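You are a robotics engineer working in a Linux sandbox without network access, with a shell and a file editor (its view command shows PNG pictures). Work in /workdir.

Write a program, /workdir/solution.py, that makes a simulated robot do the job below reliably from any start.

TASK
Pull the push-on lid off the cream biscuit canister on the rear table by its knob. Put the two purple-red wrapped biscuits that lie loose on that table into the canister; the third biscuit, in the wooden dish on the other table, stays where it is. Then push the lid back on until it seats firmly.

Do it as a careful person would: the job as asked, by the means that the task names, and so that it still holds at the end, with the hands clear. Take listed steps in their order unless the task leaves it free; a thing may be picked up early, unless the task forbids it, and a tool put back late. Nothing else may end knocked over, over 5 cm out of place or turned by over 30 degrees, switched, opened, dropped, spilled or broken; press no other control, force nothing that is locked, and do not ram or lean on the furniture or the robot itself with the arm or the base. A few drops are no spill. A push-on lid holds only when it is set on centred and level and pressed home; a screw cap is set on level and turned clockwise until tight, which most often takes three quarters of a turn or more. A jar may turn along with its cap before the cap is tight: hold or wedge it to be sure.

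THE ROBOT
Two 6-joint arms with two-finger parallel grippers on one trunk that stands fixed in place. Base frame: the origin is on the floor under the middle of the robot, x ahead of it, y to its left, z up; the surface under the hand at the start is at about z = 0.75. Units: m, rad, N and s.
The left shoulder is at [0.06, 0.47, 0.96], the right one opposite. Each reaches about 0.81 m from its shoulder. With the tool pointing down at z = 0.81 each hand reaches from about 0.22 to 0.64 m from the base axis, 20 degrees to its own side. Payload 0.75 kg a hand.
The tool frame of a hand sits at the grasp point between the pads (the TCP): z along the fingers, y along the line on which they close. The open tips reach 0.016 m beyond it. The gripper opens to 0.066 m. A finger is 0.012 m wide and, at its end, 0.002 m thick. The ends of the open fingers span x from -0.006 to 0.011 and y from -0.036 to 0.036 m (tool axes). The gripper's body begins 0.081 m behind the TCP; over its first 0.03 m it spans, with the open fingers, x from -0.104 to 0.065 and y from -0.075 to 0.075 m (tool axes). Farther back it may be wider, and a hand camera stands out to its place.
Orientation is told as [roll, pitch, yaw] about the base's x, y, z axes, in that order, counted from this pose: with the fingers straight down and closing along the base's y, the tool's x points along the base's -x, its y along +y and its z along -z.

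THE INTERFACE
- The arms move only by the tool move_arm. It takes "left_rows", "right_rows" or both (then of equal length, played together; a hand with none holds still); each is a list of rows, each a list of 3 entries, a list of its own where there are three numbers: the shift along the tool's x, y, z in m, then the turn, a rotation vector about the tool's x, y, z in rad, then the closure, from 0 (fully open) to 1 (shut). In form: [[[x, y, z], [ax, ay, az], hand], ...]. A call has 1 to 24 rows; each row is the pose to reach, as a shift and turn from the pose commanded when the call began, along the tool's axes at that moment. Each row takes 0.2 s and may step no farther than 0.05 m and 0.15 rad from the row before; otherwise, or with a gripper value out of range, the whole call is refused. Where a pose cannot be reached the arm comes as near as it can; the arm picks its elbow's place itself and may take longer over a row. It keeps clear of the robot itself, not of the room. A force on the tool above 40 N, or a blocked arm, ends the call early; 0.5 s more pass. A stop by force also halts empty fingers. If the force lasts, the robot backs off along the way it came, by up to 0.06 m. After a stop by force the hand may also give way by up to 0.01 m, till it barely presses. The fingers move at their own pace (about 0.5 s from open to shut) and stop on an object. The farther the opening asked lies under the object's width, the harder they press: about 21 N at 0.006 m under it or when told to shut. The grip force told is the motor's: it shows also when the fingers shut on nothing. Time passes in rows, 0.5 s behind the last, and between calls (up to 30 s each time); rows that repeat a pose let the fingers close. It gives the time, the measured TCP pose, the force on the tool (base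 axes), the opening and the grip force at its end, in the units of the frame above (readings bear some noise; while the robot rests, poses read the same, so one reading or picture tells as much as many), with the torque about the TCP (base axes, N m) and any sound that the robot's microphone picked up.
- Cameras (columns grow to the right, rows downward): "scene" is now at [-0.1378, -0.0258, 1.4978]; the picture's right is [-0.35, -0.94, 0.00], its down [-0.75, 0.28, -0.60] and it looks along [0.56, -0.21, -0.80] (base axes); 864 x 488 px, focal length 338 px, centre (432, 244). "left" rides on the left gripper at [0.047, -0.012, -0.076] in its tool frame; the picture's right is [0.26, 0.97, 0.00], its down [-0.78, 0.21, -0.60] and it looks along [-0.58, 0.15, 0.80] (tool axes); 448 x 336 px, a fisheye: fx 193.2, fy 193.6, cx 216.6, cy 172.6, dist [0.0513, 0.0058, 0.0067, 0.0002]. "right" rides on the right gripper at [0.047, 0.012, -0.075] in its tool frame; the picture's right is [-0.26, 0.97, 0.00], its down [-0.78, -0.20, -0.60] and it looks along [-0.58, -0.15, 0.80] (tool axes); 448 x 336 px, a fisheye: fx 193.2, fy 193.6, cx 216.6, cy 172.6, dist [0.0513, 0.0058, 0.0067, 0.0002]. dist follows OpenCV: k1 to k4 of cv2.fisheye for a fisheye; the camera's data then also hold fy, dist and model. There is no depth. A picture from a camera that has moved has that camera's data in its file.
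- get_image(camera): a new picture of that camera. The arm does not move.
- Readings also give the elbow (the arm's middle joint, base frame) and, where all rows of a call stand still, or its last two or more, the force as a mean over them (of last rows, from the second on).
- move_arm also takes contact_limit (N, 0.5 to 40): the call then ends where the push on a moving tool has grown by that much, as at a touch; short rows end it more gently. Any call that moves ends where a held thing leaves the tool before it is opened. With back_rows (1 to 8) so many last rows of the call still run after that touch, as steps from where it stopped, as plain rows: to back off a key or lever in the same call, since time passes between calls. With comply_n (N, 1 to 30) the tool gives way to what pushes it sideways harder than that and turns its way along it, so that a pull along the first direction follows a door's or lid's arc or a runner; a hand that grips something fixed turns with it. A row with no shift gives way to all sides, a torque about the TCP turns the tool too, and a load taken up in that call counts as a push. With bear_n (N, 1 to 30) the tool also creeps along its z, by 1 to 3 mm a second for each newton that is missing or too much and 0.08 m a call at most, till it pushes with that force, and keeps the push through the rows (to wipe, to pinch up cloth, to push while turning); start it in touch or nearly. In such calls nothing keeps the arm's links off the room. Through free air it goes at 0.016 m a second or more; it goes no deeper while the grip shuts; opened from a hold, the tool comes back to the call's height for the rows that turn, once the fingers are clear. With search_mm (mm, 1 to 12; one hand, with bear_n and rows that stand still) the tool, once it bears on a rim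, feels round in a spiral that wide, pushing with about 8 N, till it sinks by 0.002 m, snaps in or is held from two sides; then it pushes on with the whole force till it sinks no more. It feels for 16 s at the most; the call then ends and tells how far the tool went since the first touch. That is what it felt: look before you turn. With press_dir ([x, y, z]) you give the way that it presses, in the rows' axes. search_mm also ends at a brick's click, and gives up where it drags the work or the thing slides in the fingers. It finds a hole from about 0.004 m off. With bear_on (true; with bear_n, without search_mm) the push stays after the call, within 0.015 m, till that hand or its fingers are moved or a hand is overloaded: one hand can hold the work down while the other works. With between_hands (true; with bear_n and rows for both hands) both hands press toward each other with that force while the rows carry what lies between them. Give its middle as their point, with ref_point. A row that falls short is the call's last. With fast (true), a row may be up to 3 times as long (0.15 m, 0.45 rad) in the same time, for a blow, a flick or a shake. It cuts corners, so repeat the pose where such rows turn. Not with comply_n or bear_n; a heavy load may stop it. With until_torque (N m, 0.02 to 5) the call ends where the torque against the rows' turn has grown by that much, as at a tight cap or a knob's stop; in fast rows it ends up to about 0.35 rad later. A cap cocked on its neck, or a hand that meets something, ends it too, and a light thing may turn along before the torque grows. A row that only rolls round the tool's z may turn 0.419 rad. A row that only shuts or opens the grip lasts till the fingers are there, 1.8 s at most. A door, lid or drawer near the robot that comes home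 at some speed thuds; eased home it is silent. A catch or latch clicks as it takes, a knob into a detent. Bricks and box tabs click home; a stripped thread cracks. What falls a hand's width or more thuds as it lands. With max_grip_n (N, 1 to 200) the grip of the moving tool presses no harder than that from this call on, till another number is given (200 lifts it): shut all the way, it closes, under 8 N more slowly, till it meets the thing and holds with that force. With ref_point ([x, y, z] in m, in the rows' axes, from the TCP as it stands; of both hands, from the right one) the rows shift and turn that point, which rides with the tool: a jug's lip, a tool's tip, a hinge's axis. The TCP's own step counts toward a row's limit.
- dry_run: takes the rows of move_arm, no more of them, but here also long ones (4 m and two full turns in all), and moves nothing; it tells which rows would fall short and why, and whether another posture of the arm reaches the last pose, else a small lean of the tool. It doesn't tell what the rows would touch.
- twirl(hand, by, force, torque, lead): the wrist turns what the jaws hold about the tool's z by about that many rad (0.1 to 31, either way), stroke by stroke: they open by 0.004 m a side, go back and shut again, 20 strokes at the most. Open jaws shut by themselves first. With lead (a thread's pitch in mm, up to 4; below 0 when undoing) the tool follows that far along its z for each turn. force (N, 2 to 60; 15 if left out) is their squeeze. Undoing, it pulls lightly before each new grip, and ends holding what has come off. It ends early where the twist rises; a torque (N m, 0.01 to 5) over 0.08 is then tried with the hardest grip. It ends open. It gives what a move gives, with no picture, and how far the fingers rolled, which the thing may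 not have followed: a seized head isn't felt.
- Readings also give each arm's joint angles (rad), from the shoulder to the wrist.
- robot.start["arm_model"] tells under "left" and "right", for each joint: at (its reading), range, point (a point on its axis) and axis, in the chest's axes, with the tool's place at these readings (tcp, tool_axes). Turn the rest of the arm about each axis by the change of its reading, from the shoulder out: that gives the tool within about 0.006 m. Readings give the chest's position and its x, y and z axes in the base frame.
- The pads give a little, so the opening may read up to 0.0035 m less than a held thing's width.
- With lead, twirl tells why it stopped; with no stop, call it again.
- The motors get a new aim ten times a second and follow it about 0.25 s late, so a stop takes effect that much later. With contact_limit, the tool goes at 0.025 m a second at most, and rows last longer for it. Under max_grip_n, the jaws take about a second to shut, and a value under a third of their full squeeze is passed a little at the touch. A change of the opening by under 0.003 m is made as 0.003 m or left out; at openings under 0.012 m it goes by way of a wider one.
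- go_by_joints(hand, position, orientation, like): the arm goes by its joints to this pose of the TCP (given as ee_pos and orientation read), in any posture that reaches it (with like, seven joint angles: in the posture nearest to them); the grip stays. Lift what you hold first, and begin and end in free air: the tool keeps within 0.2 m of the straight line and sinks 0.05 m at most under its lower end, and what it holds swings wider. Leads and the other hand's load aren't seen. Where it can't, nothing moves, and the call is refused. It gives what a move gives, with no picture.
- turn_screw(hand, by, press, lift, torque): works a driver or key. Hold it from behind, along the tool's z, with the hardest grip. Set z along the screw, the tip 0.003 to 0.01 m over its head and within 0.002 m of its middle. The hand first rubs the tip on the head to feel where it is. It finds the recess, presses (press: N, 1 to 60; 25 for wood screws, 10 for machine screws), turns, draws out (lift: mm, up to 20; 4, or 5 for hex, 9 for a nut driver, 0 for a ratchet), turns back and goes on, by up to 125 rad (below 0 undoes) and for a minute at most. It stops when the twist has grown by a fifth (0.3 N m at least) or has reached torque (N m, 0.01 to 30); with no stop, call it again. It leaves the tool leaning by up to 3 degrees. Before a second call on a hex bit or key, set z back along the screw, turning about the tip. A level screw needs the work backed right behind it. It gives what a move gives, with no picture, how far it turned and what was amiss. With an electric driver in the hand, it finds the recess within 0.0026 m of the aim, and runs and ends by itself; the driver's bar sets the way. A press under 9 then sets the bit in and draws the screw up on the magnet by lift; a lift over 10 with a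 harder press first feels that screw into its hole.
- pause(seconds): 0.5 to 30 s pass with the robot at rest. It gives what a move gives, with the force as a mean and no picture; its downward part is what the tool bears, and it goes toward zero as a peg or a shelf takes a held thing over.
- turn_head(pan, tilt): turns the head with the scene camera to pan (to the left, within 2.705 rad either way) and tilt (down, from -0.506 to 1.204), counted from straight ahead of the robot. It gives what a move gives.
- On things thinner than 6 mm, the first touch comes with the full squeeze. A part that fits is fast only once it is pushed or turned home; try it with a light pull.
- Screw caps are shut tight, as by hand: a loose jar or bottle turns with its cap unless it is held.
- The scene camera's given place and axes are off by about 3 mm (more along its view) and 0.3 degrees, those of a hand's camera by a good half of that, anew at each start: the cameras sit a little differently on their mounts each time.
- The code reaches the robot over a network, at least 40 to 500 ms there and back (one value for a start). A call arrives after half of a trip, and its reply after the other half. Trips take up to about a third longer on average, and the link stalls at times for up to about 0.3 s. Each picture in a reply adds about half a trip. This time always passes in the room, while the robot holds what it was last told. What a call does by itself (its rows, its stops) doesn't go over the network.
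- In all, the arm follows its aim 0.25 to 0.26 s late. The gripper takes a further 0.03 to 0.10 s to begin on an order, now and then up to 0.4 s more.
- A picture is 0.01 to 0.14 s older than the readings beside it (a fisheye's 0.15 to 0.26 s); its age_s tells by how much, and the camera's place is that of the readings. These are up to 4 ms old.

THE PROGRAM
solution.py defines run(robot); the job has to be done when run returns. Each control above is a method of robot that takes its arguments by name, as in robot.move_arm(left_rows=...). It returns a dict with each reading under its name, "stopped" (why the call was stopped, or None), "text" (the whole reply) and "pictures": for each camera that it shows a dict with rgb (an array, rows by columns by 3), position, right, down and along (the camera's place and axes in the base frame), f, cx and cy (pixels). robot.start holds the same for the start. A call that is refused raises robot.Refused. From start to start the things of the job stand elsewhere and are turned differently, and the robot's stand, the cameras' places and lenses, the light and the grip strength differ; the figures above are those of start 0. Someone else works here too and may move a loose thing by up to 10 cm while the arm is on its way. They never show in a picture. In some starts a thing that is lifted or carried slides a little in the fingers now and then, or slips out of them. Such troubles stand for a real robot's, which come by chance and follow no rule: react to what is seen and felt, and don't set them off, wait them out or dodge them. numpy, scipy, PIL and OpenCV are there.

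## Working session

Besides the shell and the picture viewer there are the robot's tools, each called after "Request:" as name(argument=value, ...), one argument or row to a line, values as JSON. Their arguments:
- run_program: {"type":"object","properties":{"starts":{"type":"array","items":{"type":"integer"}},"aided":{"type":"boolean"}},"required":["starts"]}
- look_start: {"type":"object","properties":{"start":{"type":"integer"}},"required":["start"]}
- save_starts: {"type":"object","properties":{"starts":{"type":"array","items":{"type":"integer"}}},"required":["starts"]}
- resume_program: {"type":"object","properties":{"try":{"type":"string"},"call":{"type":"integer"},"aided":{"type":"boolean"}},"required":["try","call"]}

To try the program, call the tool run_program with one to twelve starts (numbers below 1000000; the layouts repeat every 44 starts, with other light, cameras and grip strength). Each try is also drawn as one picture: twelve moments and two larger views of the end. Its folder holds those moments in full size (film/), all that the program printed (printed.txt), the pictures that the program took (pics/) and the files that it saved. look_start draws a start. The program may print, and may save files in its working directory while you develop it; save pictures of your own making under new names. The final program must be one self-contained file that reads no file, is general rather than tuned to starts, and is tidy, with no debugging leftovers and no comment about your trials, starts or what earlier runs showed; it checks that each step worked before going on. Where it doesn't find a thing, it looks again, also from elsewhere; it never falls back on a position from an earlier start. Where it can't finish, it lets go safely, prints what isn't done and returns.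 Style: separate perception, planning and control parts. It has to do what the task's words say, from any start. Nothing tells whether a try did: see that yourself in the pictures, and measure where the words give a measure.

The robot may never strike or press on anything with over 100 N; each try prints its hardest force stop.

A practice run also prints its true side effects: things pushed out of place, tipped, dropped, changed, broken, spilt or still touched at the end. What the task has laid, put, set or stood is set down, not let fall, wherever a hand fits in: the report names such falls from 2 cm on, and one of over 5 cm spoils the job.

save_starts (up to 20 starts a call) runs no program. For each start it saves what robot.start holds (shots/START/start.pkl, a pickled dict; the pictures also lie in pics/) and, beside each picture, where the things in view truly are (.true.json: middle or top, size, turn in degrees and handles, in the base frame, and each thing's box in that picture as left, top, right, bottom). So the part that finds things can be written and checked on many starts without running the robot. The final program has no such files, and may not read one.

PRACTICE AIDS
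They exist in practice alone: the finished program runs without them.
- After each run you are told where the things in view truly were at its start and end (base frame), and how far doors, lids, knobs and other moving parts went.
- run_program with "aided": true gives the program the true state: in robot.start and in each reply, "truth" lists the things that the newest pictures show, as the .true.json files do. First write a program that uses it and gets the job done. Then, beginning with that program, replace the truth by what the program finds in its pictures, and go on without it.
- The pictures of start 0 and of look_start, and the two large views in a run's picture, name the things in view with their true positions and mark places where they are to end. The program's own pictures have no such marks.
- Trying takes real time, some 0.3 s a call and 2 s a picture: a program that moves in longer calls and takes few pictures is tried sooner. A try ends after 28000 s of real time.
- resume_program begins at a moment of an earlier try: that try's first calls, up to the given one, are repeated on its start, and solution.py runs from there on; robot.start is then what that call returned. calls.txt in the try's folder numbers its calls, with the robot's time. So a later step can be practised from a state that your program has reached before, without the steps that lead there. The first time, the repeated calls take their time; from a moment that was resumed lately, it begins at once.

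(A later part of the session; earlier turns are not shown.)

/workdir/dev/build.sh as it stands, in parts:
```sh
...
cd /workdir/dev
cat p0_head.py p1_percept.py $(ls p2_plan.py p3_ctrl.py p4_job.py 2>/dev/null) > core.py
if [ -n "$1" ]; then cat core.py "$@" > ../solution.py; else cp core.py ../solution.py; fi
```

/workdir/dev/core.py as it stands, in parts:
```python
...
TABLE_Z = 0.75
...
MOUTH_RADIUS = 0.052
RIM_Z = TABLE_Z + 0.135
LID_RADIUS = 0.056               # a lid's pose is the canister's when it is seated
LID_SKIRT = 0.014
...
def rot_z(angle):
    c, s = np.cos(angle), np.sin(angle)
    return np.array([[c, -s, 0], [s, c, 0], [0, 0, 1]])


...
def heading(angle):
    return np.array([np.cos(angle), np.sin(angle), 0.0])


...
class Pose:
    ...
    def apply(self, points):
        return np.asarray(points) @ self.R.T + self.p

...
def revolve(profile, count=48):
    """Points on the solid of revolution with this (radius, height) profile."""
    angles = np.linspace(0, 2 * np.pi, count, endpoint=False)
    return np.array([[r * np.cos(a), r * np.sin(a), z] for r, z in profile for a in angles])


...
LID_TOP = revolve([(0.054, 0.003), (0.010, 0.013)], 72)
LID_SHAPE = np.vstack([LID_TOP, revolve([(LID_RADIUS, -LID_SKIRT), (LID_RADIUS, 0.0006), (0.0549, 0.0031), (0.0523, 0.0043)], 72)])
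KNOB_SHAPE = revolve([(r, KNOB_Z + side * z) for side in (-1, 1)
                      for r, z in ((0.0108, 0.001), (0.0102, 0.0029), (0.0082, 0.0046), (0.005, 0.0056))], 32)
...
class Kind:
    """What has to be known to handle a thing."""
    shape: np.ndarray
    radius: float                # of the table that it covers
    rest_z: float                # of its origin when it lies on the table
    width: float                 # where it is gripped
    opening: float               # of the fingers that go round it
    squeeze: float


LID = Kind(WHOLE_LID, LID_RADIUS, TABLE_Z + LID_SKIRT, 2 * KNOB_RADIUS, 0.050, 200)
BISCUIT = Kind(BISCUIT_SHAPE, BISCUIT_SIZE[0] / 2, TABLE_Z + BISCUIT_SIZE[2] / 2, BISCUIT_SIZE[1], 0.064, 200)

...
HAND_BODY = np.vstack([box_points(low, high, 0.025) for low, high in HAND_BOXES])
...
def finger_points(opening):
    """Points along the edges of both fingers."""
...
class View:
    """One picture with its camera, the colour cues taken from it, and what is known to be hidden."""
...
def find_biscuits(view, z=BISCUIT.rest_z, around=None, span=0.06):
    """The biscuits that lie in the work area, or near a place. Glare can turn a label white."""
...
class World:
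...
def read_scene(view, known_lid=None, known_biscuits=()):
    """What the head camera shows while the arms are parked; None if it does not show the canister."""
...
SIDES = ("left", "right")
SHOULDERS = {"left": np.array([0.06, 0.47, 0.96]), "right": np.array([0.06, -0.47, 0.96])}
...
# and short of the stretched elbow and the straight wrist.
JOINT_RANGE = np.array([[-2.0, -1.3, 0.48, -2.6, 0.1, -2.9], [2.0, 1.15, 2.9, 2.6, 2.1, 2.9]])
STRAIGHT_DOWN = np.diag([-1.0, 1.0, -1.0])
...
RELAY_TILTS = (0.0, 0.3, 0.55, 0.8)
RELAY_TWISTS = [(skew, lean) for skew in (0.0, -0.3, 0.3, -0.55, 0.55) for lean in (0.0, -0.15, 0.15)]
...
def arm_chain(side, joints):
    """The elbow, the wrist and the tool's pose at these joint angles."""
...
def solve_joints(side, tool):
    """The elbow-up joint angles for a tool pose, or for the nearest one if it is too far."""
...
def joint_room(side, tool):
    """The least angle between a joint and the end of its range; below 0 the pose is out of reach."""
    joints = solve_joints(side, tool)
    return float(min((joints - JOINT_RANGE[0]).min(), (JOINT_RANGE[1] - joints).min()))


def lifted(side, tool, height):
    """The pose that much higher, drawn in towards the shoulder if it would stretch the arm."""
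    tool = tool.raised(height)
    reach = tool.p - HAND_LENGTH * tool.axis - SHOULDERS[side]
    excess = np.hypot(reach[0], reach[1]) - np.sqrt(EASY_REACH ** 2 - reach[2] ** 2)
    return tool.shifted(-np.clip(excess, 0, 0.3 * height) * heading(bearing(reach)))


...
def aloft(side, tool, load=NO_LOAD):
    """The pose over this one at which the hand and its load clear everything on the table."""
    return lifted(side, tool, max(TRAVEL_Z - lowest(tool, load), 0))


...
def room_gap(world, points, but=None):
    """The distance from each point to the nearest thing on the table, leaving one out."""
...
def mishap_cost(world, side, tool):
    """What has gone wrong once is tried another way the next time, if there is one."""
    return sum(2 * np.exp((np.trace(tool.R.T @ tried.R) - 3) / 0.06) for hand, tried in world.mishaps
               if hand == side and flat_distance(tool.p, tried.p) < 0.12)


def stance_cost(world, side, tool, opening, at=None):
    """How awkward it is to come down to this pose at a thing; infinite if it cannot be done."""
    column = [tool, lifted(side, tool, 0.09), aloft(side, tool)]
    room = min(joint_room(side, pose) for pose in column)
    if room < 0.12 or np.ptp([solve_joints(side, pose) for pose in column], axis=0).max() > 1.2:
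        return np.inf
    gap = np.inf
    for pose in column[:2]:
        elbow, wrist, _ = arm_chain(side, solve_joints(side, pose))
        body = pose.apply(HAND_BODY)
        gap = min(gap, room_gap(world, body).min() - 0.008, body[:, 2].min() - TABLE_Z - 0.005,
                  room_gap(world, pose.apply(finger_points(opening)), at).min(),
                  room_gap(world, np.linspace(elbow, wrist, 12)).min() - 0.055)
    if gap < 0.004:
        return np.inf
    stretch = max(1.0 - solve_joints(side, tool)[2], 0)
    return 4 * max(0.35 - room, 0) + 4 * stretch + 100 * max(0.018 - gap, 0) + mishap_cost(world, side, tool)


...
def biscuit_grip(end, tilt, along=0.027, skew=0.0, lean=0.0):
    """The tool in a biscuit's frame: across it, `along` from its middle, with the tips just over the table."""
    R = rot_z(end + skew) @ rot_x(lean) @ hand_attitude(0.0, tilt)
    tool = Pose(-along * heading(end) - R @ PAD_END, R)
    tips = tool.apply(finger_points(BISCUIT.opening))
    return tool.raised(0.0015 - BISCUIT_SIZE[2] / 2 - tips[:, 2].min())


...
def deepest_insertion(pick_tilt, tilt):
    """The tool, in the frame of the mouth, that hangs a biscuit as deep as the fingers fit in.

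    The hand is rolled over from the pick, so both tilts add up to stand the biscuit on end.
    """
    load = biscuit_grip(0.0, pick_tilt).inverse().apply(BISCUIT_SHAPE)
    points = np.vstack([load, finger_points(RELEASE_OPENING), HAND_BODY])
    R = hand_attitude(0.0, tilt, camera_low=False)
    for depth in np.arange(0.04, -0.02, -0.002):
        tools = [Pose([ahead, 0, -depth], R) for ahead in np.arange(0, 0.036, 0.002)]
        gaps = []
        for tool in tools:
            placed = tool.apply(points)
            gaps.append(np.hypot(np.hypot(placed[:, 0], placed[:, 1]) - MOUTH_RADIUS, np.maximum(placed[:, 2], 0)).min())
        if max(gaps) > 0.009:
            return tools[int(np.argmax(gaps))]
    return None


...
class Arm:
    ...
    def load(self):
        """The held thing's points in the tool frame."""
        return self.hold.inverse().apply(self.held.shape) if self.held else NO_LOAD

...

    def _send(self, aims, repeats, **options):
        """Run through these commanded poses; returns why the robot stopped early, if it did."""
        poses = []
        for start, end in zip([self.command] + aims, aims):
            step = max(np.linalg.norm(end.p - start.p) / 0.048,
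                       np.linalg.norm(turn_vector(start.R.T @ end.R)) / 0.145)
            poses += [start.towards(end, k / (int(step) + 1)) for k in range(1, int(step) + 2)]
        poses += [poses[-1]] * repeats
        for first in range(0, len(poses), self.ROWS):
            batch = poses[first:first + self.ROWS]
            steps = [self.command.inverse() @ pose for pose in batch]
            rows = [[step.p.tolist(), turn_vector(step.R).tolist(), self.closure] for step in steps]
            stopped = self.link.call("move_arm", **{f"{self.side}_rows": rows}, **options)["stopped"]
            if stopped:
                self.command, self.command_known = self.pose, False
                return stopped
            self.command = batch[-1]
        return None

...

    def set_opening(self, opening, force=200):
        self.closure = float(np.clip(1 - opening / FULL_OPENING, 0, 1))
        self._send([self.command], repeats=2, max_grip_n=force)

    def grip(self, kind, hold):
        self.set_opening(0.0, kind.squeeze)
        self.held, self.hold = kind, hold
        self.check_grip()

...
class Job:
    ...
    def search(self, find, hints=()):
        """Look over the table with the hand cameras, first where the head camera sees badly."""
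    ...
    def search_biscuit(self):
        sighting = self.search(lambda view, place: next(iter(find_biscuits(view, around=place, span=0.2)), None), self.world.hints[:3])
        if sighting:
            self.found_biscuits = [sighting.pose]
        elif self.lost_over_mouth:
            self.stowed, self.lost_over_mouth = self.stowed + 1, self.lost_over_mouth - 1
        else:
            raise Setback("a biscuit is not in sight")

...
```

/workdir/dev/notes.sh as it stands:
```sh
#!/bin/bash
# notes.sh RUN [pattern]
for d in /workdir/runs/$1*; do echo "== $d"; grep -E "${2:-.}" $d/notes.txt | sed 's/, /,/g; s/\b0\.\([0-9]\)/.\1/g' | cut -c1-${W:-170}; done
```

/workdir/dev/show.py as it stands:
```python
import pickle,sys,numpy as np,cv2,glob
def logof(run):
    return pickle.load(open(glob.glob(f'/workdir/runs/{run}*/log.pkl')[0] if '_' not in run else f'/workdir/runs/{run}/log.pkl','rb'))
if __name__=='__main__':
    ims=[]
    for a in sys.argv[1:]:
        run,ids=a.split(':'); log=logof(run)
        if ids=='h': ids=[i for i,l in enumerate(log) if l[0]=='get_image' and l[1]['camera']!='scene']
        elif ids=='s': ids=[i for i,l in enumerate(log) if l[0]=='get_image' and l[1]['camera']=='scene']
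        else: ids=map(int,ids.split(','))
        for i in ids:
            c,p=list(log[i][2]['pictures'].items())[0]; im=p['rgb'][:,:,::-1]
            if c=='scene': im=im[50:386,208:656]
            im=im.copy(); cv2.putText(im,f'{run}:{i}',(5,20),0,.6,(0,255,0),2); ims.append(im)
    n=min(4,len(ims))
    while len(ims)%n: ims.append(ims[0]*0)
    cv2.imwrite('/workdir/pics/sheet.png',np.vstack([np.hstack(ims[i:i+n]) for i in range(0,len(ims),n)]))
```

```bash
cd /workdir/dev; ./notes.sh 024 'SETB|fit_mouth_arc' | cut -c1-200
```

```text
== /workdir/runs/024_start53
 61 fit_mouth_arc [ .5412 -.1388  .8838] tilt[ 2.  -1.2] yaw0 sup1.00 seen0.52 d[-0.   1.1 -1.1]
 97 fit_mouth_arc [ .5403 -.1399  .8841] tilt[ 2.3 -.8] yaw0 sup0.95 seen0.49 d[-1.8  1.  -1.6]
126 SETBACK the right hand does not hold what it should
== /workdir/runs/024_start54
 62 fit_mouth_arc [.4625 .2586 .8845] tilt[-.3 -2.5] yaw-0 sup1.00 seen0.47 d[-1.9  0.  -.1]
 98 fit_mouth_arc [.4624 .2584 .8848] tilt[-.5 -2.7] yaw-0 sup1.00 seen0.38 d[-2.1 -.3  .2]
== /workdir/runs/024_start55
 64 fit_mouth_arc [.4708 .0267 .8925] tilt[-1.2  .8] yaw0 sup1.00 seen0.43 d[ .5  .5 -.8]
100 fit_mouth_arc [.4697 .0459 .8899] tilt[ .1 -3. ] yaw-0 sup0.69 seen0.21 d[-2.6  5.2  .7]
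== /workdir/runs/024_start56
 48 SETBACK the right hand does not hold what it should
 66 SETBACK the right hand does not hold what it should
 98 fit_mouth_arc [ .621  -.1127  .8873] tilt[-.8  2.6] yaw0 sup0.72 seen0.22 d[ 5.3 -8.2 -.4]
166 fit_mouth_arc [ .6214 -.1134  .8878] tilt[-.3  2.6] yaw0 sup0.75 seen0.23 d[ 3.6 -8.7 -1. ]
== /workdir/runs/024_start57
 63 fit_mouth_arc [.4125 .0042 .8833] tilt[-.4  .7] yaw0 sup1.00 seen0.49 d[ 2.1 -.8 -1.9]
101 fit_mouth_arc [.4131 .002  .8876] tilt[-1.7 -1.2] yaw-0 sup1.00 seen0.48 d[.9 1.8 2.3]
== /workdir/runs/024_start58
 62 fit_mouth_arc [ .5489 -.1727  .8776] tilt[-2.6  3.1] yaw0 sup1.00 seen0.57 d[5.1 1.  2.4]
 97 fit_mouth_arc [ .5493 -.1731  .8776] tilt[-2.7  3.1] yaw0 sup1.00 seen0.57 d[5.8 1.7 2.7]
== /workdir/runs/024_start59
 65 fit_mouth_arc [.4707 .0098 .8794] tilt[-.7 -.9] yaw-0 sup0.98 seen0.38 d[4.7 3.1 4.1]
102 fit_mouth_arc [.473  .0072 .8913] tilt[-.8 -1.5] yaw-0 sup0.69 seen0.21 d[ 1.3  1.1 -.6]
== /workdir/runs/024_start60
 61 fit_mouth_arc [.5286 .1656 .8874] tilt[-.6  .4] yaw-0 sup1.00 seen0.56 d[ 2.7 -1.1  2.1]
123 fit_mouth_arc [.5281 .1657 .8872] tilt[-1.2  .2] yaw-0 sup1.00 seen0.55 d[ 3.9 -.2  2.9]
== /workdir/runs/024_start61
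 62 fit_mouth_arc [.5749 .0088 .8885] tilt[ .3 -.2] yaw0 sup0.78 seen0.23 d[-.5  1.1 -.3]
 72 SETBACK no way was found to take a biscuit
 73 SETBACK no way was found to take a biscuit
129 fit_mouth_arc [.5729 .0094 .879 ] tilt[-.9 -.9] yaw-0 sup0.78 seen0.23 d[-2.  -.7 -.4]
== /workdir/runs/024_start62
 60 fit_mouth_arc [ .5061 -.1198  .8883] tilt[.3 .8] yaw-0 sup1.00 seen0.47 d[-1.5 -.4 -2.3]
 82 SETBACK the left arm was stopped (stopped in row 7 (left hand): the held thing left the tool; the commanded pose is now the measured one)
137 fit_mouth_arc [ .5057 -.12    .8885] tilt[-.3  .4] yaw0 sup1.00 seen0.40 d[-.4  .4 -1. ]
== /workdir/runs/024_start63
 64 fit_mouth_arc [ .5472 -.0156  .8821] tilt[-5.4 -4.2] yaw-0 sup0.75 seen0.23 d[13.4  4.3 -.6]
102 fit_mouth_arc [ .5466 -.0028  .8855] tilt[ 1.1 -3.5] yaw0 sup0.72 seen0.22 d[2.4 3.1 .4]
== /workdir/runs/024_start64
 61 fit_mouth_arc [ .4857 -.0904  .8822] tilt[-2.6  2.6] yaw0 sup1.00 seen0.51 d[ 1.3 -.2 -.3]
 99 fit_mouth_arc [ .4888 -.0925  .886 ] tilt[-2.8 -2.1] yaw-0 sup0.78 seen0.23 d[8.1 1.6 .3]
```

View /workdir/runs/024_start61/film.png

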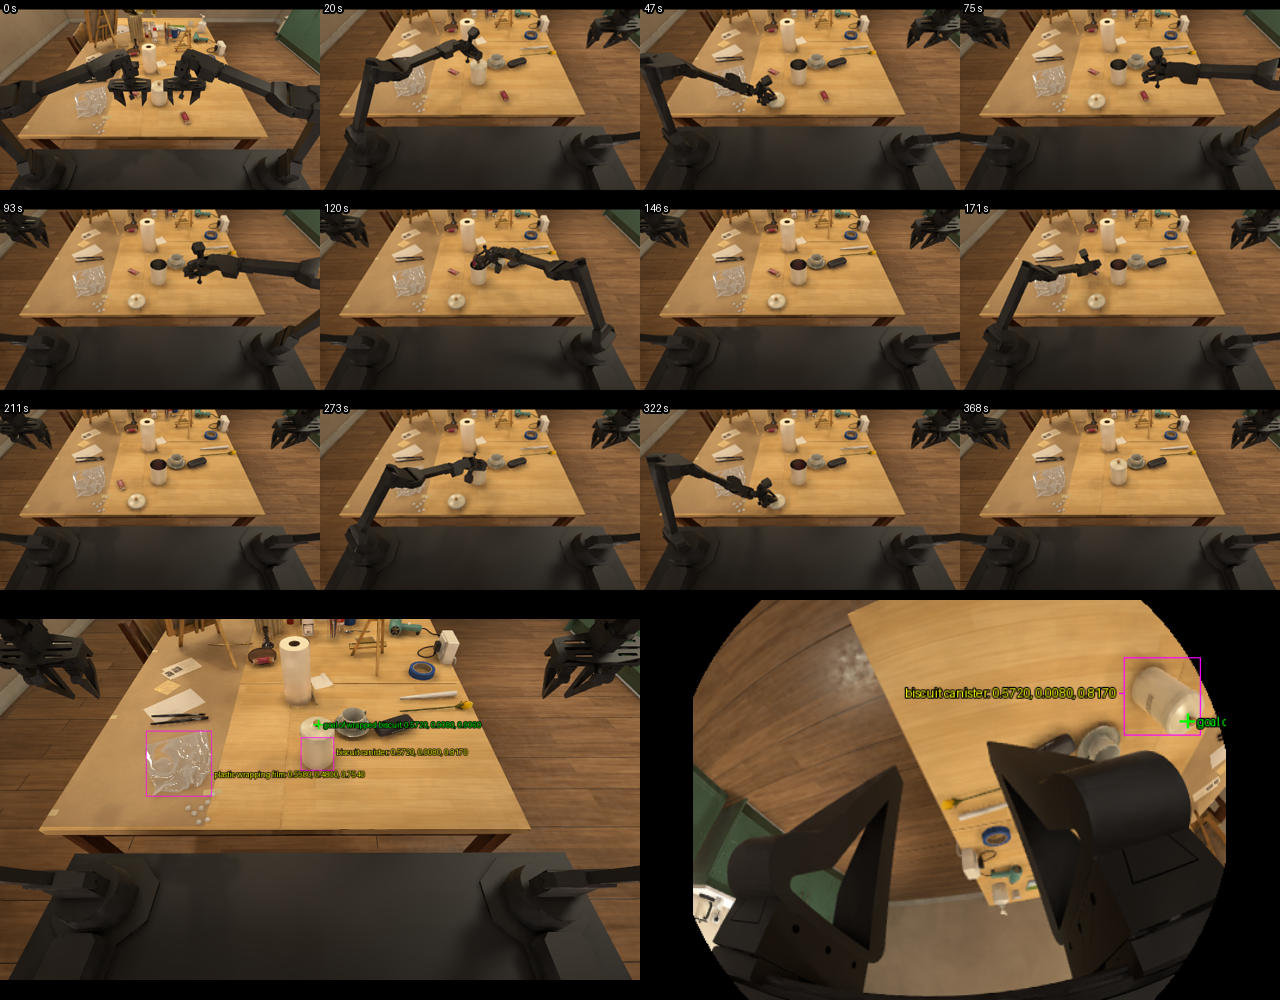

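```bash
cd /workdir/dev; cat t_plan.py; cat dbg.py | head -40
cat > t_far.py <<'EOF'
import pickle, collections, time
from core import *
np.set_printoptions(precision=3, suppress=True, linewidth=170)
log = pickle.load(open('../runs/024_start61/log.pkl','rb'))
w = read_scene(View(log[72][2]['pictures']['scene']))
b = w.biscuits[0]; print(b.p, np.degrees(b.yaw))
def why(world, side, tool, opening, at):
    column = [tool, lifted(side, tool, 0.09), aloft(side, tool)]
    J = np.array([solve_joints(side, p) for p in column])
    m = np.minimum(J - JOINT_RANGE[0], JOINT_RANGE[1] - J)
    k = np.unravel_index(m.argmin(), m.shape)
    gaps=[]
    for pose in column[:2]:
        elbow, wrist, _ = arm_chain(side, solve_joints(side, pose))
        body = pose.apply(HAND_BODY)
        gaps.append([room_gap(world, body).min() - 0.008, body[:, 2].min() - TABLE_Z - 0.005, room_gap(world, pose.apply(finger_points(opening)), at).min(), room_gap(world, np.linspace(elbow, wrist, 12)).min() - 0.055])
    return m.min(), k, np.ptp(J,axis=0).max(), np.min(gaps,0), J[0]
R=[]
for side, end, tilt, (skew, lean) in itertools.product(SIDES, (0.0, np.pi), RELAY_TILTS, RELAY_TWISTS):
    for along in (0.0, 0.022, -0.022):
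        g = biscuit_grip(end, tilt, along, skew, lean)
        r = why(w, side, b@g, BISCUIT.opening, b)
        R.append((r[0], side, round(end,1), tilt, skew, lean, along, *r[1:]))
R.sort(key=lambda r:-r[0])
for r in R[:25]: print(round(r[0],2), *r[1:7], tuple(map(int,r[7])), round(r[8],2), r[9], r[10])
EOF
python3 t_far.py
```

```text
import pickle,json,time,sys,dataclasses
from core import *
np.set_printoptions(precision=2,suppress=True)
D=pickle.load(open('survey.pkl','rb'))
def tl(g): return round(np.degrees(angle_between(g.tool.axis,-UP)))
for s in (map(int,sys.argv[1].split(',')) if len(sys.argv)>1 else sorted(D)):
    pic,th=D[s]; t0=time.time()
    tb=[Pose(t['centre'],rot_z(np.radians(t['yaw']))) for t in th if 'wrapped' in t['name'] and t['centre'][0]<.9]
    W=read_scene(View(pic),None,tb)
    m=plan_opening(W)
    if not m: print(s,'no lid plan'); continue
    o=f'{s} lid {m.fetch.side[0]}{tl(m.fetch)} {m.leave.tool.p[:2]} {m.fetch.cost:.1f}/{m.cost:.1f}'
    W.lid=Pose((m.leave.tool@m.fetch.tool.inverse()).p); W.is_open=True; P=BiscuitPlanner(W)
    c=plan_closing(W); o+=' cl '+(f'{c.fetch.side[0]}{tl(c.leave)} {c.cost:.1f}' if c else 'NONE')
    for b in W.biscuits:
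        d=P.direct(b)
        if d: o+=f' | D {d.fetch.side[0]}{tl(d.fetch)} c{d.fetch.cost:.1f} ins {tl(d.insertion)} z{d.insertion.tool.p[2]*1000:.0f} c{d.insertion.cost:.1f}'
        else:
            d=P.relay(b)
            o+=' | NONE' if not d else f' | R {d.fetch.side[0]}{tl(d.fetch)} c{d.fetch.cost:.1f} {d.place.p[:2]} c{d.cost:.1f}'
    print(o,'%.0fs'%(time.time()-t0))
import sys,core
from core import *
from show import logof
np.set_printoptions(precision=4,suppress=True,linewidth=150)
def load(run,i,log=None):
    log=log or logof(run)
    c,p=list(log[i][2]['pictures'].items())[0]
    r=[l[2] for l in log[:i] if 'left_ee_pos' in l[2]][-1]; v=View(p); tool=None
    if c!='scene':
        tool=Pose(r[c+'_ee_pos'],Rotation.from_euler('xyz',r[c+'_orientation']).as_matrix()@STRAIGHT_DOWN); v.hide_fingers(tool,r[c+'_gripper_width'])
    return v,tool,r
FITS=[]
_f=core.fit_outline
def fo(view,parts,*a):
    s=_f(view,parts,*a); FITS.append((view,parts,s)); return s
core.fit_outline=fo
def draw(fit,k=2,cue=False):
    v,parts,s=fit
    im=v.rgb[:,:,::-1].astype(np.uint8) if not cue else cv2.cvtColor(np.clip((v.cues[cue]-np.percentile(v.cues[cue],5))*400,0,255).astype(np.uint8),cv2.COLOR_GRAY2BGR)
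    im=cv2.resize(im,None,fx=k,fy=k,interpolation=cv2.INTER_CUBIC)
    for sh,c,least,n in parts:
        px=v.project(v.outline(s.pose.apply(sh),n)); nn,g,st,vis=find_edges(v,c,px,2)
        for u,gg,ss,vv in zip(px,g,st,vis):
            col=(128,128,128) if not vv else (0,0,255) if ss<.8*least else (0,255,255) if abs(gg)>1.2 else (255,0,0)
            cv2.circle(im,(int((u[0]+.5)*k),int((u[1]+.5)*k)),2 if k>1 else 1,col,-1)
    cs,_=cv2.findContours(cv2.resize(v.hidden,None,fx=k,fy=k),cv2.RETR_LIST,cv2.CHAIN_APPROX_NONE); cv2.drawContours(im,cs,-1,(0,255,0),1)
    cv2.putText(im,f'{s.support:.2f}',(5,20),0,.6,(0,255,0),2)
    return im
def out(ims,n=2):
    while len(ims)%n: ims.append(ims[0]*0)
    cv2.imwrite('/workdir/pics/sheet.png',np.vstack([np.hstack(ims[i:i+n]) for i in range(0,len(ims),n)]))
[0.642 0.194 0.758] 60.651883020680856
0.12 left 0.0 0.55 -0.55 -0.15 -0.022 (0, 1) 0.34 [0.045 0.047 0.082 0.082] [-0.532  1.031  0.949  0.554  0.825 -1.395]
0.12 left 0.0 0.8 -0.55 -0.15 -0.022 (0, 1) 0.38 [0.032 0.022 0.07  0.058] [-0.602  1.032  1.063  0.992  0.793 -1.813]
0.12 left 0.0 0.55 -0.55 -0.15 0.0 (0, 1) 0.34 [0.028 0.047 0.06  0.067] [-0.571  1.035  0.941  0.564  0.848 -1.433]
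0.11 left 0.0 0.8 -0.55 -0.15 0.0 (0, 1) 0.37 [0.012 0.022 0.048 0.046] [-0.642  1.041  1.044  0.982  0.828 -1.827]
0.11 left 0.0 0.55 -0.55 -0.15 0.022 (0, 1) 0.33 [0.007 0.047 0.038 0.054] [-0.61   1.042  0.925  0.571  0.874 -1.468]
0.1 left 0.0 0.8 -0.55 -0.15 0.022 (0, 1) 0.36 [-0.006  0.022  0.026  0.036] [-0.681  1.054  1.018  0.97   0.864 -1.838]
0.08 left 3.1 0.55 0.55 0.15 -0.022 (0, 1) 0.31 [0.045 0.047 0.102 0.106] [-0.336  1.071  0.866 -0.577  0.938  1.524]
0.06 left 3.1 0.8 0.55 0.15 -0.022 (0, 1) 0.32 [0.032 0.022 0.102 0.056] [-0.264  1.092  0.938 -0.938  0.945  1.846]
0.06 left 3.1 0.55 0.55 0.15 0.0 (0, 1) 0.34 [0.054 0.047 0.123 0.096] [-0.299  1.093  0.822 -0.576  0.976  1.545]
0.04 left 0.0 0.3 -0.55 -0.15 0.0 (0, 1) 0.4 [0.049 0.069 0.075 0.095] [-0.496  1.113  0.713  0.202  1.038 -1.106]
0.04 left 0.0 0.3 -0.55 -0.15 0.022 (0, 1) 0.4 [0.027 0.069 0.053 0.08 ] [-0.534  1.113  0.712  0.213  1.046 -1.147]
0.03 left 0.0 0.3 -0.55 -0.15 -0.022 (0, 1) 0.4 [0.06  0.069 0.097 0.112] [-0.459  1.118  0.703  0.19   1.036 -1.063]
0.03 left 3.1 0.8 0.55 0.15 0.0 (0, 1) 0.3 [0.044 0.022 0.115 0.05 ] [-0.227  1.118  0.883 -0.921  0.989  1.842]
0.03 left 3.1 0.55 0.55 0.15 0.022 (0, 1) 0.36 [0.06  0.047 0.11  0.087] [-0.262  1.12   0.766 -0.573  1.02   1.561]
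0.03 left 0.0 0.8 -0.55 0.0 -0.022 (0, 1) 0.3 [0.023 0.021 0.065 0.036] [-0.62   1.122  0.887  0.913  0.959 -1.613]
0.02 left 3.1 0.3 0.55 0.15 -0.022 (0, 1) 0.42 [0.033 0.069 0.103 0.133] [-0.415  1.131  0.677 -0.233  1.079  1.225]
0.01 left 0.0 0.8 -0.55 0.0 0.0 (0, 1) 0.31 [0.002 0.021 0.043 0.024] [-0.658  1.135  0.86   0.904  0.996 -1.625]
0.0 left 0.0 0.55 -0.3 -0.15 -0.022 (0, 1) 0.39 [0.041 0.047 0.088 0.058] [-0.561  1.146  0.713  0.573  1.067 -1.59 ]
0.0 left 3.1 0.3 0.55 0.15 0.0 (0, 1) 0.43 [0.054 0.069 0.123 0.131] [-0.378  1.149  0.64  -0.24   1.106  1.26 ]
-0.0 left 3.1 0.8 0.55 0.15 0.022 (0, 1) 0.33 [0.038 0.022 0.095 0.044] [-0.19   1.15   0.816 -0.901  1.037  1.834]
-0.0 left 0.0 0.8 -0.55 0.0 0.022 (0, 1) 0.33 [-0.008  0.021  0.021  0.014] [-0.696  1.153  0.822  0.893  1.035 -1.632]
-0.01 left 0.0 0.55 -0.3 -0.15 0.0 (0, 1) 0.4 [0.027 0.047 0.066 0.044] [-0.598  1.156  0.694  0.576  1.095 -1.618]
-0.01 left 0.0 0.55 -0.55 0.0 -0.022 (0, 1) 0.4 [0.038 0.046 0.076 0.058] [-0.556  1.16   0.695  0.549  1.067 -1.281]
-0.02 left 0.0 0.55 -0.55 0.0 0.0 (0, 1) 0.41 [0.016 0.046 0.054 0.043] [-0.593  1.169  0.677  0.552  1.094 -1.31 ]
-0.02 left 0.0 0.55 -0.3 -0.15 0.022 (0, 1) 0.41 [0.005 0.047 0.044 0.032] [-0.636  1.171  0.662  0.576  1.128 -1.641]
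```

```bash
cd /workdir/dev; python3 - <<'EOF'
import pickle, numpy as np, glob
log = pickle.load(open('../runs/024_start61/log.pkl','rb'))
am = log[0][2]['arm_model']
for s in ('left','right'):
    v = am[s]
    print(s, [ (j['range']) for j in (v['joints'] if isinstance(v,dict) and 'joints' in v else v)] )
for i in range(79,90):
    r=log[i][2]
    if 'left_joint angles' in r: print(i, log[i][0], r['left_joint angles'], r['left_wrist_force'], r['left_gripper_width'], r['left_ee_pos'])
D=pickle.load(open('survey.pkl','rb'))
P=[]
for s,(pic,th) in sorted(D.items()):
    for t in th:
        if 'wrapped' in t['name'] and t['centre'][0]<.9:
            c=np.array(t['centre']); side=np.sign(c[1]); d=c[:2]-[.06,.47*side]
            P.append((round(np.hypot(*d),3), s, c[:2].tolist(), t['yaw'], round((t['yaw']-np.degrees(np.arctan2(d[1],d[0]))+90)%180-90)))
for p in sorted(P)[::-1][:16]: print(p)
C=[]
for s,(pic,th) in sorted(D.items()):
    for t in th:
        if 'canister' in t['name']:
            c=np.array(t['centre']); side=np.sign(c[1]); d=c[:2]-[.06,.47*side]
            C.append((round(np.hypot(*d),3), s, c[:2].tolist()))
print(sorted(C)[::-1][:6], sorted(C)[:4])
EOF
```

```text
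Traceback (most recent call last):
  File "<stdin>", line 6, in <module>
TypeError: string indices must be integers, not 'str'
```

```bash
cd /workdir/dev; python3 - <<'EOF'
import pickle, numpy as np, glob
log = pickle.load(open('../runs/024_start61/log.pkl','rb'))
am = log[0][2]['arm_model']
print(str(am['left'])[:1500])
for i in range(79,90):
    r=log[i][2]
    if 'left_joint angles' in r: print(i, log[i][0], r['left_joint angles'], r['left_wrist_force'], r['left_gripper_width'], r['left_ee_pos'])
D=pickle.load(open('survey.pkl','rb'))
P=[]
for s,(pic,th) in sorted(D.items()):
    for t in th:
        if 'wrapped' in t['name'] and t['centre'][0]<.9:
            c=np.array(t['centre']); side=np.sign(c[1]); d=c[:2]-[.06,.47*side]
            P.append((round(np.hypot(*d),3), s, c[:2].tolist(), t['yaw'], round((t['yaw']-np.degrees(np.arctan2(d[1],d[0]))+90)%180-90)))
for p in sorted(P)[::-1][:16]: print(p)
C=[]
for s,(pic,th) in sorted(D.items()):
    for t in th:
        if 'canister' in t['name']:
            c=np.array(t['centre']); side=np.sign(c[1]); d=c[:2]-[.06,.47*side]
            C.append((round(np.hypot(*d),3), s, c[:2].tolist()))
print(sorted(C)[::-1][:6], sorted(C)[:4])
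EOF
```

```text
{'at': [1.04667, 0.20752, 0.0, 1.26536, 0.00017, 1.6804, 1.04493], 'range': [[-3.05433, 3.05433], [-1.81514, 1.22173], [0.0, 0.0], [0.03491, 3.10669], [-3.05433, 3.05433], [-1.8326, 2.19911], [-3.05433, 3.05433]], 'point': [[0.06, 0.47, -0.048], [0.06, 0.47, 0.0], [0.06, 0.47, 0.0], [0.1201, 0.3661, 0.2813], [0.2197, 0.1937, 0.3009], [0.2695, 0.1076, 0.3107], [0.2689, 0.1086, 0.2059]], 'axis': [[0.0, 0.0, -1.0], [0.8657, 0.5005, 0.0], [0.0, 0.0, 0.0], [0.8657, 0.5005, 0.0], [-0.4981, 0.8616, -0.0978], [0.8657, 0.5005, -0.0002], [0.006, -0.01, 0.9999]], 'slides': [False, False, False, False, False, False, False], 'tcp': [0.2684, 0.1096, 0.1109], 'tool_axes': [[-1.0, 0.0008, 0.0052], [0.0008, 1.0, 0.01], [-0.0052, 0.01, -0.9999]]}
80 move_arm [0.578, 0.941, 0.0, 1.105, -0.941, 0.763, 1.703] [0.5, -1.6, 4.9] 0.0641 [0.6535, 0.2167, 0.8131]
82 move_arm [0.595, 0.969, 0.0, 1.117, -0.988, 0.74, 1.758] [3.6, -1.9, 5.0] 0.0641 [0.6482, 0.2076, 0.7962]
83 move_arm [0.597, 0.969, 0.0, 1.129, -0.998, 0.733, 1.77] [18.0, -11.5, -9.7] 0.0641 [0.646, 0.2081, 0.7926]
84 move_arm [0.602, 0.965, 0.0, 1.129, -1.011, 0.745, 1.787] [10.5, -5.4, -9.5] 0.0641 [0.6452, 0.2067, 0.7961]
85 move_arm [0.599, 0.998, 0.0, 1.127, -1.033, 0.717, 1.817] [-17.4, 11.0, 7.1] 0.0641 [0.6457, 0.2072, 0.778]
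86 move_arm [0.597, 1.0, 0.0, 1.117, -1.033, 0.717, 1.817] [-10.8, 6.7, 6.2] 0.0348 [0.6481, 0.2069, 0.78]
87 move_arm [0.597, 0.934, 0.0, 1.145, -0.997, 0.735, 1.77] [18.6, -13.2, -10.3] 0.0348 [0.6471, 0.2077, 0.8087]
88 move_arm [0.597, 0.714, 0.0, 0.993, -0.742, 0.979, 1.389] [-2.5, 2.5, -8.5] 0.0348 [0.6463, 0.2074, 0.9712]
89 move_arm [0.557, 0.229, 0.0, 1.803, -0.89, 0.614, 1.492] [14.6, -10.4, -1.7] 0.0348 [0.5391, 0.2769, 0.9677]
(np.float64(0.692), 18, [0.575, -0.008], 173.0, -49)
(np.float64(0.65), 12, [0.593, 0.098], 139.0, -6)
(np.float64(0.644), 17, [0.64, 0.189], -122.0, 84)
(np.float64(0.636), 22, [0.491, 0.002], 27.0, 74)
(np.float64(0.613), 9, [0.521, 0.066], 53.0, -86)
(np.float64(0.59), 29, [0.605, 0.243], 104.0, -53)
(np.float64(0.59), 26, [0.534, 0.119], 74.0, -69)
(np.float64(0.59), 20, [0.474, 0.05], 10.0, 55)
(np.float64(0.588), 14, [0.435, -0.017], 179.0, -51)
(np.float64(0.579), 6, [0.608, 0.282], -31.0, -12)
(np.float64(0.577), 29, [0.493, -0.089], -21.0, -62)
(np.float64(0.576), 16, [0.467, 0.063], -177.0, 48)
(np.float64(0.547), 23, [0.546, 0.22], -174.0, 33)
(np.float64(0.547), 4, [0.485, 0.126], -173.0, 46)
(np.float64(0.546), 21, [0.503, 0.15], 172.0, 28)
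(np.float64(0.543), 10, [0.374, 0.027], -73.0, -18)
[(np.float64(0.69), 17, [0.573, 0.008]), (np.float64(0.675), 4, [0.553, 0.009]), (np.float64(0.672), 19, [0.551, -0.011]), (np.float64(0.671), 3, [0.553, 0.015]), (np.float64(0.664), 12, [0.621, -0.115]), (np.float64(0.663), 26, [0.55, -0.023])] [(np.float64(0.451), 10, [0.457, 0.255]), (np.float64(0.473), 8, [0.379, 0.121]), (np.float64(0.484), 6, [0.428, 0.155]), (np.float64(0.51), 0, [0.333, 0.039])]
```

```bash
cd /workdir/dev; cat > t_reach.py <<'EOF'
import core
from core import *
class T:
    def gap(s,p): return np.ones(len(p))
w = World(Pose([0.5,-0.3,RIM_Z]), True, None, [], [], T())
def best(r, rel, twists=RELAY_TWISTS):
    az=-0.45
    b=Pose(np.append((SHOULDERS['left']+r*heading(az))[:2], .758), rot_z(az+rel))
    m=-9
    for end, tilt, (skew, lean) in itertools.product((0.0, np.pi), RELAY_TILTS, twists):
        for along in (0.0, 0.022, -0.022):
            tool=b@biscuit_grip(end, tilt, along, skew, lean)
            if joint_room('left',tool)<m: continue
            m=max(m,min(joint_room('left',p) for p in [tool, lifted('left', tool, 0.09), aloft('left', tool)]))
    return m
for lim in (1.15,1.21):
    core.JOINT_RANGE[1,1]=lim
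    print('limit',lim)
    for r in (.62,.64,.66,.68,.70,.72,.74,.76):
        print(r, [f'{best(r,np.radians(a)):5.2f}' for a in (0,30,45,60,75,90)])
EOF
python3 t_reach.py
```

```text
limit 1.15
0.62 [' 0.33', ' 0.33', ' 0.33', ' 0.33', ' 0.27', ' 0.20']
0.64 [' 0.30', ' 0.30', ' 0.30', ' 0.27', ' 0.20', ' 0.12']
0.66 [' 0.26', ' 0.25', ' 0.25', ' 0.23', ' 0.14', ' 0.02']
0.68 [' 0.21', ' 0.20', ' 0.19', ' 0.17', ' 0.06', '-0.10']
0.7 [' 0.15', ' 0.15', ' 0.13', ' 0.10', '-0.03', '-0.28']
0.72 [' 0.11', ' 0.11', ' 0.09', ' 0.02', '-0.20', '-0.28']
0.74 [' 0.03', ' 0.02', ' 0.00', '-0.10', '-0.28', '-0.28']
0.76 ['-0.09', '-0.10', '-0.13', '-0.28', '-0.28', '-0.28']
limit 1.21
0.62 [' 0.38', ' 0.38', ' 0.37', ' 0.36', ' 0.33', ' 0.26']
0.64 [' 0.36', ' 0.35', ' 0.34', ' 0.33', ' 0.26', ' 0.18']
0.66 [' 0.31', ' 0.30', ' 0.30', ' 0.29', ' 0.20', ' 0.08']
0.68 [' 0.26', ' 0.26', ' 0.25', ' 0.23', ' 0.12', '-0.04']
0.7 [' 0.21', ' 0.21', ' 0.19', ' 0.16', ' 0.03', '-0.28']
0.72 [' 0.17', ' 0.17', ' 0.15', ' 0.08', '-0.14', '-0.28']
0.74 [' 0.09', ' 0.08', ' 0.06', '-0.04', '-0.28', '-0.28']
0.76 ['-0.03', '-0.04', '-0.07', '-0.28', '-0.28', '-0.28']
```

```bash
cd /workdir/dev; W=200 ./notes.sh 024_start53 '^ *1[0-9][0-9] ' | tail -32; W=200 ./notes.sh 024_start62 '^ *[7-9][0-9] '; W=200 ./notes.sh 024_start56 '^ *[3-7][0-9] '
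```

```text
107 find_biscuits S 
107 > close_canister bis[.54,-.136,.817]t0 lid[.407,-.42,.772]t0 wra[.54,-.136,.77]t12 wra[.54,-.136,.786]t13
111 find_mouth H [ .5349 -.1358  .8818] tilt[ 3.2 -1. ] yaw0 sup0.99 seen0.82
113 find_mouth H [ .5388 -.138   .8831] tilt[ 3.9 -1.8] yaw0 sup0.95 seen0.91
118 find_lid H [ .407  -.4258  .7588] tilt[ .6 -1.2] yaw0 sup0.99 seen0.89
120 find_lid H [ .4095 -.429   .7604] tilt[ .3 -.8] yaw0 sup0.93 seen0.85
124 grip .0198 bis[.54,-.136,.817]t0 lid[.408,-.419,.772]t0 wra[.54,-.136,.77]t12 wra[.54,-.136,.786]t13
125 move_arm stopped: stopped in row 8 (right hand): the held thing left the tool; the commanded pose is now the measured one heard: None
126 SETBACK the right hand does not hold what it should
127 > survey bis[.54,-.136,.817]t0 lid[.414,-.419,.772]t0 wra[.54,-.136,.77]t12 wra[.54,-.136,.786]t13
131 find_mouth S [ .5371 -.1357  .885 ] tilt[0. 0.] yaw0 sup1.00 seen1.00
131 find_lid S None
131 find_lid S [ .4113 -.4184  .764 ] tilt[0. 0.] yaw0 sup0.97 seen1.00
131 find_biscuits S 
131 > close_canister bis[.54,-.136,.817]t0 lid[.414,-.419,.772]t0 wra[.54,-.136,.77]t12 wra[.54,-.136,.786]t13
135 find_mouth H [ .5348 -.136   .8823] tilt[ 3.3 -.9] yaw0 sup0.99 seen0.82
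137 find_mouth H [ .5389 -.1384  .8827] tilt[ 3.9 -1.6] yaw0 sup0.97 seen0.89
142 find_lid H [ .4143 -.4096  .7625] tilt[ 1.9 -3.3] yaw0 sup1.00 seen0.91
144 find_lid H [ .4171 -.4123  .7641] tilt[ 1.9 -3.5] yaw0 sup0.92 seen0.84
147 grip .0198 bis[.54,-.136,.817]t0 lid[.414,-.419,.772]t0 wra[.54,-.136,.77]t12 wra[.54,-.136,.786]t13
149 > hook_lid bis[.54,-.136,.817]t0 lid[.414,-.419,.809]t0 wra[.54,-.136,.77]t12 wra[.54,-.136,.786]t13
153 fit_held_lid [ .4366 -.2147  .9681] tilt[-4.5 -7.9] yaw-20 sup0.76 seen0.74 d[.7 .2 .4] 1.2
162 move_arm stopped: None heard: snap
164 move_arm stopped: None heard: pop
164 lower True sunk [-1.9  .1  3.9] lid[1. 0. 1.] t0 can[.54,-.136,.817] t0
165 move_arm stopped: None heard: snap
166 push 8 [2.5,2.1,12.1] lid[1. 0. 1.] t0 can[.54,-.136,.817] t0
167 push 15 [-8.1,-5.8,10.7] lid[0. 0. 0.] t0 can[.54,-.136,.818] t0
170 > survey bis[.54,-.136,.817]t0 lid[.541,-.136,.894]t0 wra[.54,-.136,.77]t12 wra[.54,-.136,.786]t12
172 find_mouth S None
172 find_lid S [ .5394 -.1352  .885 ] tilt[0. 0.] yaw0 sup0.92 seen1.00
172 find_biscuits S 
== /workdir/runs/024_start62
 70 find_mouth S [ .5102 -.1265  .885 ] tilt[0. 0.] yaw0 sup1.00 seen1.00
 70 find_lid S None
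 70 find_lid S [ .5067 -.406   .764 ] tilt[0. 0.] yaw0 sup0.86 seen1.00
 70 find_biscuits S [ .5812 -.0129  .758 ] tilt[0. 0.] yaw173 sup1.00 seen1.00
 70 > pick_biscuit bis[.508,-.123,.817]t0 lid[.503,-.399,.772]t0 wra[.508,-.123,.77]t13 wra[.575,-.008,.758]t0
 75 find_biscuits H [ .5755 -.0139  .7631] tilt[3.3 1.4] yaw173 sup0.97 seen1.00
 77 find_biscuits H [ .5794 -.014   .7599] tilt[3.4 2.4] yaw171 sup0.88 seen1.00
 80 grip .0338 bis[.508,-.123,.817]t0 lid[.503,-.399,.772]t0 wra[.508,-.123,.77]t13 wra[.583,-.025,.758]t1
 81 > put_down bis[.508,-.123,.817]t0 lid[.503,-.399,.772]t0 wra[.508,-.123,.77]t13 wra[.583,-.024,.784]t0
 82 move_arm stopped: stopped in row 7 (left hand): the held thing left the tool; the commanded pose is now the measured one heard: None
 82 SETBACK the left arm was stopped (stopped in row 7 (left hand): the held thing left the tool; the commanded pose is now the measured one)
 83 > survey bis[.508,-.123,.817]t0 lid[.503,-.399,.772]t0 wra[.508,-.123,.77]t13 wra[.514,.068,.758]t0
 86 find_mouth S [ .5101 -.1266  .885 ] tilt[0. 0.] yaw0 sup1.00 seen1.00
 86 find_lid S None
 86 find_lid S [ .5067 -.4062  .764 ] tilt[0. 0.] yaw0 sup0.85 seen1.00
 86 find_biscuits S [.5183 .0625 .758 ] tilt[0. 0.] yaw156 sup1.00 seen1.00
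 86 > pick_biscuit bis[.508,-.123,.817]t0 lid[.503,-.399,.772]t0 wra[.508,-.123,.77]t13 wra[.514,.068,.758]t0
 91 find_biscuits H [.5141 .0624 .7646] tilt[ 1.6 -1.3] yaw155 sup1.00 seen1.00
 93 find_biscuits H [.514  .0628 .7617] tilt[ 2.6 -1.3] yaw155 sup0.90 seen1.00
 96 grip .0333 bis[.508,-.123,.817]t0 lid[.503,-.399,.772]t0 wra[.508,-.123,.77]t13 wra[.513,.068,.758]t0
 97 > put_down bis[.508,-.123,.817]t0 lid[.503,-.399,.772]t0 wra[.508,-.123,.77]t13 wra[.511,.07,.783]t1
== /workdir/runs/024_start56
 33 lower True sunk [-0.  -2.9 23.6] bis[.621,-.115,.817]t0 lid[.381,-.04,.773]t1 wra[.454,-.284,.758]t0 wra[.593,.098,.758]t0
 35 > survey bis[.621,-.115,.817]t0 lid[.383,-.042,.772]t0 wra[.454,-.284,.758]t0 wra[.593,.098,.758]t0
 37 find_mouth S [ .6236 -.1141  .885 ] tilt[0. 0.] yaw0 sup1.00 seen1.00
 37 find_lid S None
 37 find_lid S [ .3855 -.0411  .764 ] tilt[0. 0.] yaw0 sup0.97 seen1.00
 37 find_biscuits S [ .4593 -.2828  .758 ] tilt[0. 0.] yaw169 sup1.00 seen1.00 | [.5964 .0969 .758 ] tilt[0. 0.] yaw139 sup0.97 seen1.00
 37 > pick_biscuit bis[.621,-.115,.817]t0 wra[.454,-.284,.758]t0 wra[.593,.098,.758]t0
 42 find_biscuits H [ .4518 -.2829  .7615] tilt[4.2 1.3] yaw172 sup0.96 seen1.00
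 44 find_biscuits H [ .4542 -.2813  .7587] tilt[4.3 .4] yaw172 sup0.97 seen1.00
 47 grip .0332 bis[.621,-.115,.817]t0 lid[.383,-.042,.772]t0 wra[.454,-.285,.758]t0 wra[.593,.098,.758]t0
 48 move_arm stopped: stopped in row 5 (right hand): the held thing left the tool; the commanded pose is now the measured one heard: None
 48 SETBACK the right hand does not hold what it should
 49 > survey bis[.621,-.115,.817]t0 lid[.383,-.042,.772]t0 wra[.454,-.284,.758]t0 wra[.593,.098,.758]t0
 53 find_mouth S [ .6237 -.1141  .885 ] tilt[0. 0.] yaw0 sup1.00 seen1.00
 53 find_lid S None
 53 find_lid S [ .3854 -.0411  .764 ] tilt[0. 0.] yaw0 sup0.98 seen1.00
 53 find_biscuits S [ .4591 -.2833  .758 ] tilt[0. 0.] yaw168 sup0.99 seen1.00 | [.5967 .0971 .758 ] tilt[0. 0.] yaw138 sup0.97 seen1.00
 53 > pick_biscuit bis[.621,-.115,.817]t0 wra[.454,-.284,.758]t0 wra[.593,.098,.758]t0
 59 find_biscuits H [ .4549 -.2807  .7575] tilt[-3.5 -1.2] yaw172 sup1.00 seen1.00
 61 find_biscuits H [ .4547 -.2822  .758 ] tilt[-5.3 -.1] yaw172 sup0.97 seen1.00
 65 grip .0334 bis[.621,-.115,.817]t0 lid[.383,-.042,.772]t0 wra[.454,-.282,.758]t0 wra[.593,.098,.758]t0
 66 move_arm stopped: stopped in row 6 (right hand): the held thing left the tool; the commanded pose is now the measured one heard: None
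 66 SETBACK the right hand does not hold what it should
 67 > survey bis[.621,-.115,.817]t0 lid[.383,-.042,.772]t0 wra[.455,-.284,.758]t0 wra[.593,.098,.758]t0
 72 find_mouth S [ .6237 -.1141  .885 ] tilt[0. 0.] yaw0 sup1.00 seen1.00
 72 find_lid S None
 72 find_lid S [ .3855 -.0411  .764 ] tilt[0. 0.] yaw0 sup0.97 seen1.00
 72 find_biscuits S [ .4611 -.2827  .758 ] tilt[0. 0.] yaw170 sup0.99 seen1.00 | [.5965 .097  .758 ] tilt[0. 0.] yaw135 sup0.97 seen1.00
 72 > pick_biscuit bis[.621,-.115,.817]t0 wra[.455,-.284,.758]t0 wra[.593,.098,.758]t0
 77 find_biscuits H [ .454  -.2823  .7614] tilt[3.1 1. ] yaw172 sup1.00 seen1.00
 79 find_biscuits H [ .4551 -.2807  .7595] tilt[4.3 .3] yaw172 sup0.97 seen1.00
```

```bash
cd /workdir/dev; cat t_moved.py; python3 - <<'EOF'
import re
def sub(f, a, b, n=1):
    s=open(f).read(); assert s.count(a)>=1, (f,a); 
    if n==1: assert s.count(a)==1,(f,a,s.count(a))
    open(f,'w').write(s.replace(a,b))
sub('p2_plan.py','[2.0, 1.15, 2.9, 2.6, 2.1, 2.9]','[2.0, 1.2, 2.9, 2.6, 2.1, 2.9]')
sub('p2_plan.py','if room < 0.12 or np.ptp','if room < 0.05 or np.ptp')
sub('p2_plan.py','''    stretch = max(1.0 - solve_joints(side, tool)[2], 0)
    return 4 * max(0.35 - room, 0) + 4 * stretch + 100 * max(0.018 - gap, 0) + mishap_cost(world, side, tool)
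''','''    cramped = 4 * max(0.35 - room, 0) + 60 * max(0.14 - room, 0)
    stretched = 4 * max(1.0 - solve_joints(side, tool)[2], 0)
    return cramped + stretched + 100 * max(0.018 - gap, 0) + mishap_cost(world, side, tool)
''')
sub('p0_head.py','''    opening: float               # of the fingers that go round it
    squeeze: float
''','''    opening: float               # of the fingers that go round it
''')
sub('p0_head.py','0.050, 200)','0.050)')
sub('p0_head.py','0.064, 200)','0.064)')
sub('p3_ctrl.py','def set_opening(self, opening, force=200):','def set_opening(self, opening):')
sub('p3_ctrl.py','self._send([self.command], repeats=2, max_grip_n=force)','self._send([self.command], repeats=2)')
sub('p3_ctrl.py','self.set_opening(0.0, kind.squeeze)','self.set_opening(0.0)')
sub('p3_ctrl.py','def _send(self, aims, repeats, **options):','def _send(self, aims, repeats):')
sub('p3_ctrl.py','**{f"{self.side}_rows": rows}, **options)','**{f"{self.side}_rows": rows})')
sub('p0_head.py','''LID_SHAPE = np.vstack([LID_TOP, revolve([(LID_RADIUS, -LID_SKIRT), (LID_RADIUS, 0.0006), (0.0549, 0.0031), (0.0523, 0.0043)], 72)])
''','''LID_EDGE = revolve([(LID_RADIUS, -LID_SKIRT), (LID_RADIUS, 0.0006), (0.0549, 0.0031), (0.0523, 0.0043)], 72)
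LID_SHAPE = np.vstack([LID_TOP, LID_EDGE])
''')
sub('p2_plan.py','''            gaps.append(np.hypot(np.hypot(placed[:, 0], placed[:, 1]) - MOUTH_RADIUS, np.maximum(placed[:, 2], 0)).min())
''','''            off_wall = np.hypot(placed[:, 0], placed[:, 1]) - MOUTH_RADIUS
            gaps.append(np.hypot(off_wall, np.maximum(placed[:, 2], 0)).min())
''')
sub('p4_job.py','''        sighting = self.search(lambda view, place: next(iter(find_biscuits(view, around=place, span=0.2)), None), self.world.hints[:3])
''','''        def find(view, place):
            return next(iter(find_biscuits(view, around=place, span=0.2)), None)

        sighting = self.search(find, self.world.hints[:3])
''')
EOF
./build.sh dwrap.py; awk 'length>120{print FILENAME": "FNR": "length}' p?_*.py; python3 -m pyflakes core.py 2>&1 | head; python3 - <<'EOF'
import ast,re
src=open('/workdir/dev/core.py').read(); t=ast.parse(src)
names=set()
for n in ast.walk(t):
    if isinstance(n,(ast.FunctionDef,ast.ClassDef)): names.add(n.name)
for n in t.body:
    if isinstance(n,ast.Assign):
        for x in n.targets:
            if isinstance(x,ast.Name): names.add(x.id)
print([n for n in sorted(names) if len(re.findall(r'\b'+n+r'\b',src))<2])
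EOF
```

```text
import glob,os,sys,numpy as np
from show import logof
for d in sorted(sum([glob.glob(f'../runs/{r}*') for r in sys.argv[1].split(',')],[])):
    run=os.path.basename(d); log=logof(run); seen={}
    for i,(n,k,r) in enumerate(log):
        if 'left_ee_pos' in r: ee=[np.array(r[s+'_ee_pos']) for s in('left','right')]
        for t in r.get('truth',[]):
            p=np.array(t['centre']); name=t['name']
            if name in('lid','wrapped biscuit') and (p[2]>.775 or t['tilt'] in range(6,174)): continue
            L=seen.setdefault(name,[])
            if all(np.linalg.norm(p-q)>.008 for q in L):
                dist=min(np.linalg.norm(p-e) for e in ee)
                if len(L)>=(3 if name=='wrapped biscuit' else 0 if name=='lid' else 1) and dist>.06: print(run,i,n,name,p,'%.2f'%dist,[list(q) for q in L][:3] if name!='wrapped biscuit' else '')
                elif name=='wrapped biscuit' and i>8 and p[0]<.9 and dist>.06: print(run,i,n,name,p,'%.2f'%dist)
                L.append(p)
python3.13: No module named pyflakes
['__matmul__', 'mean_seen']
```

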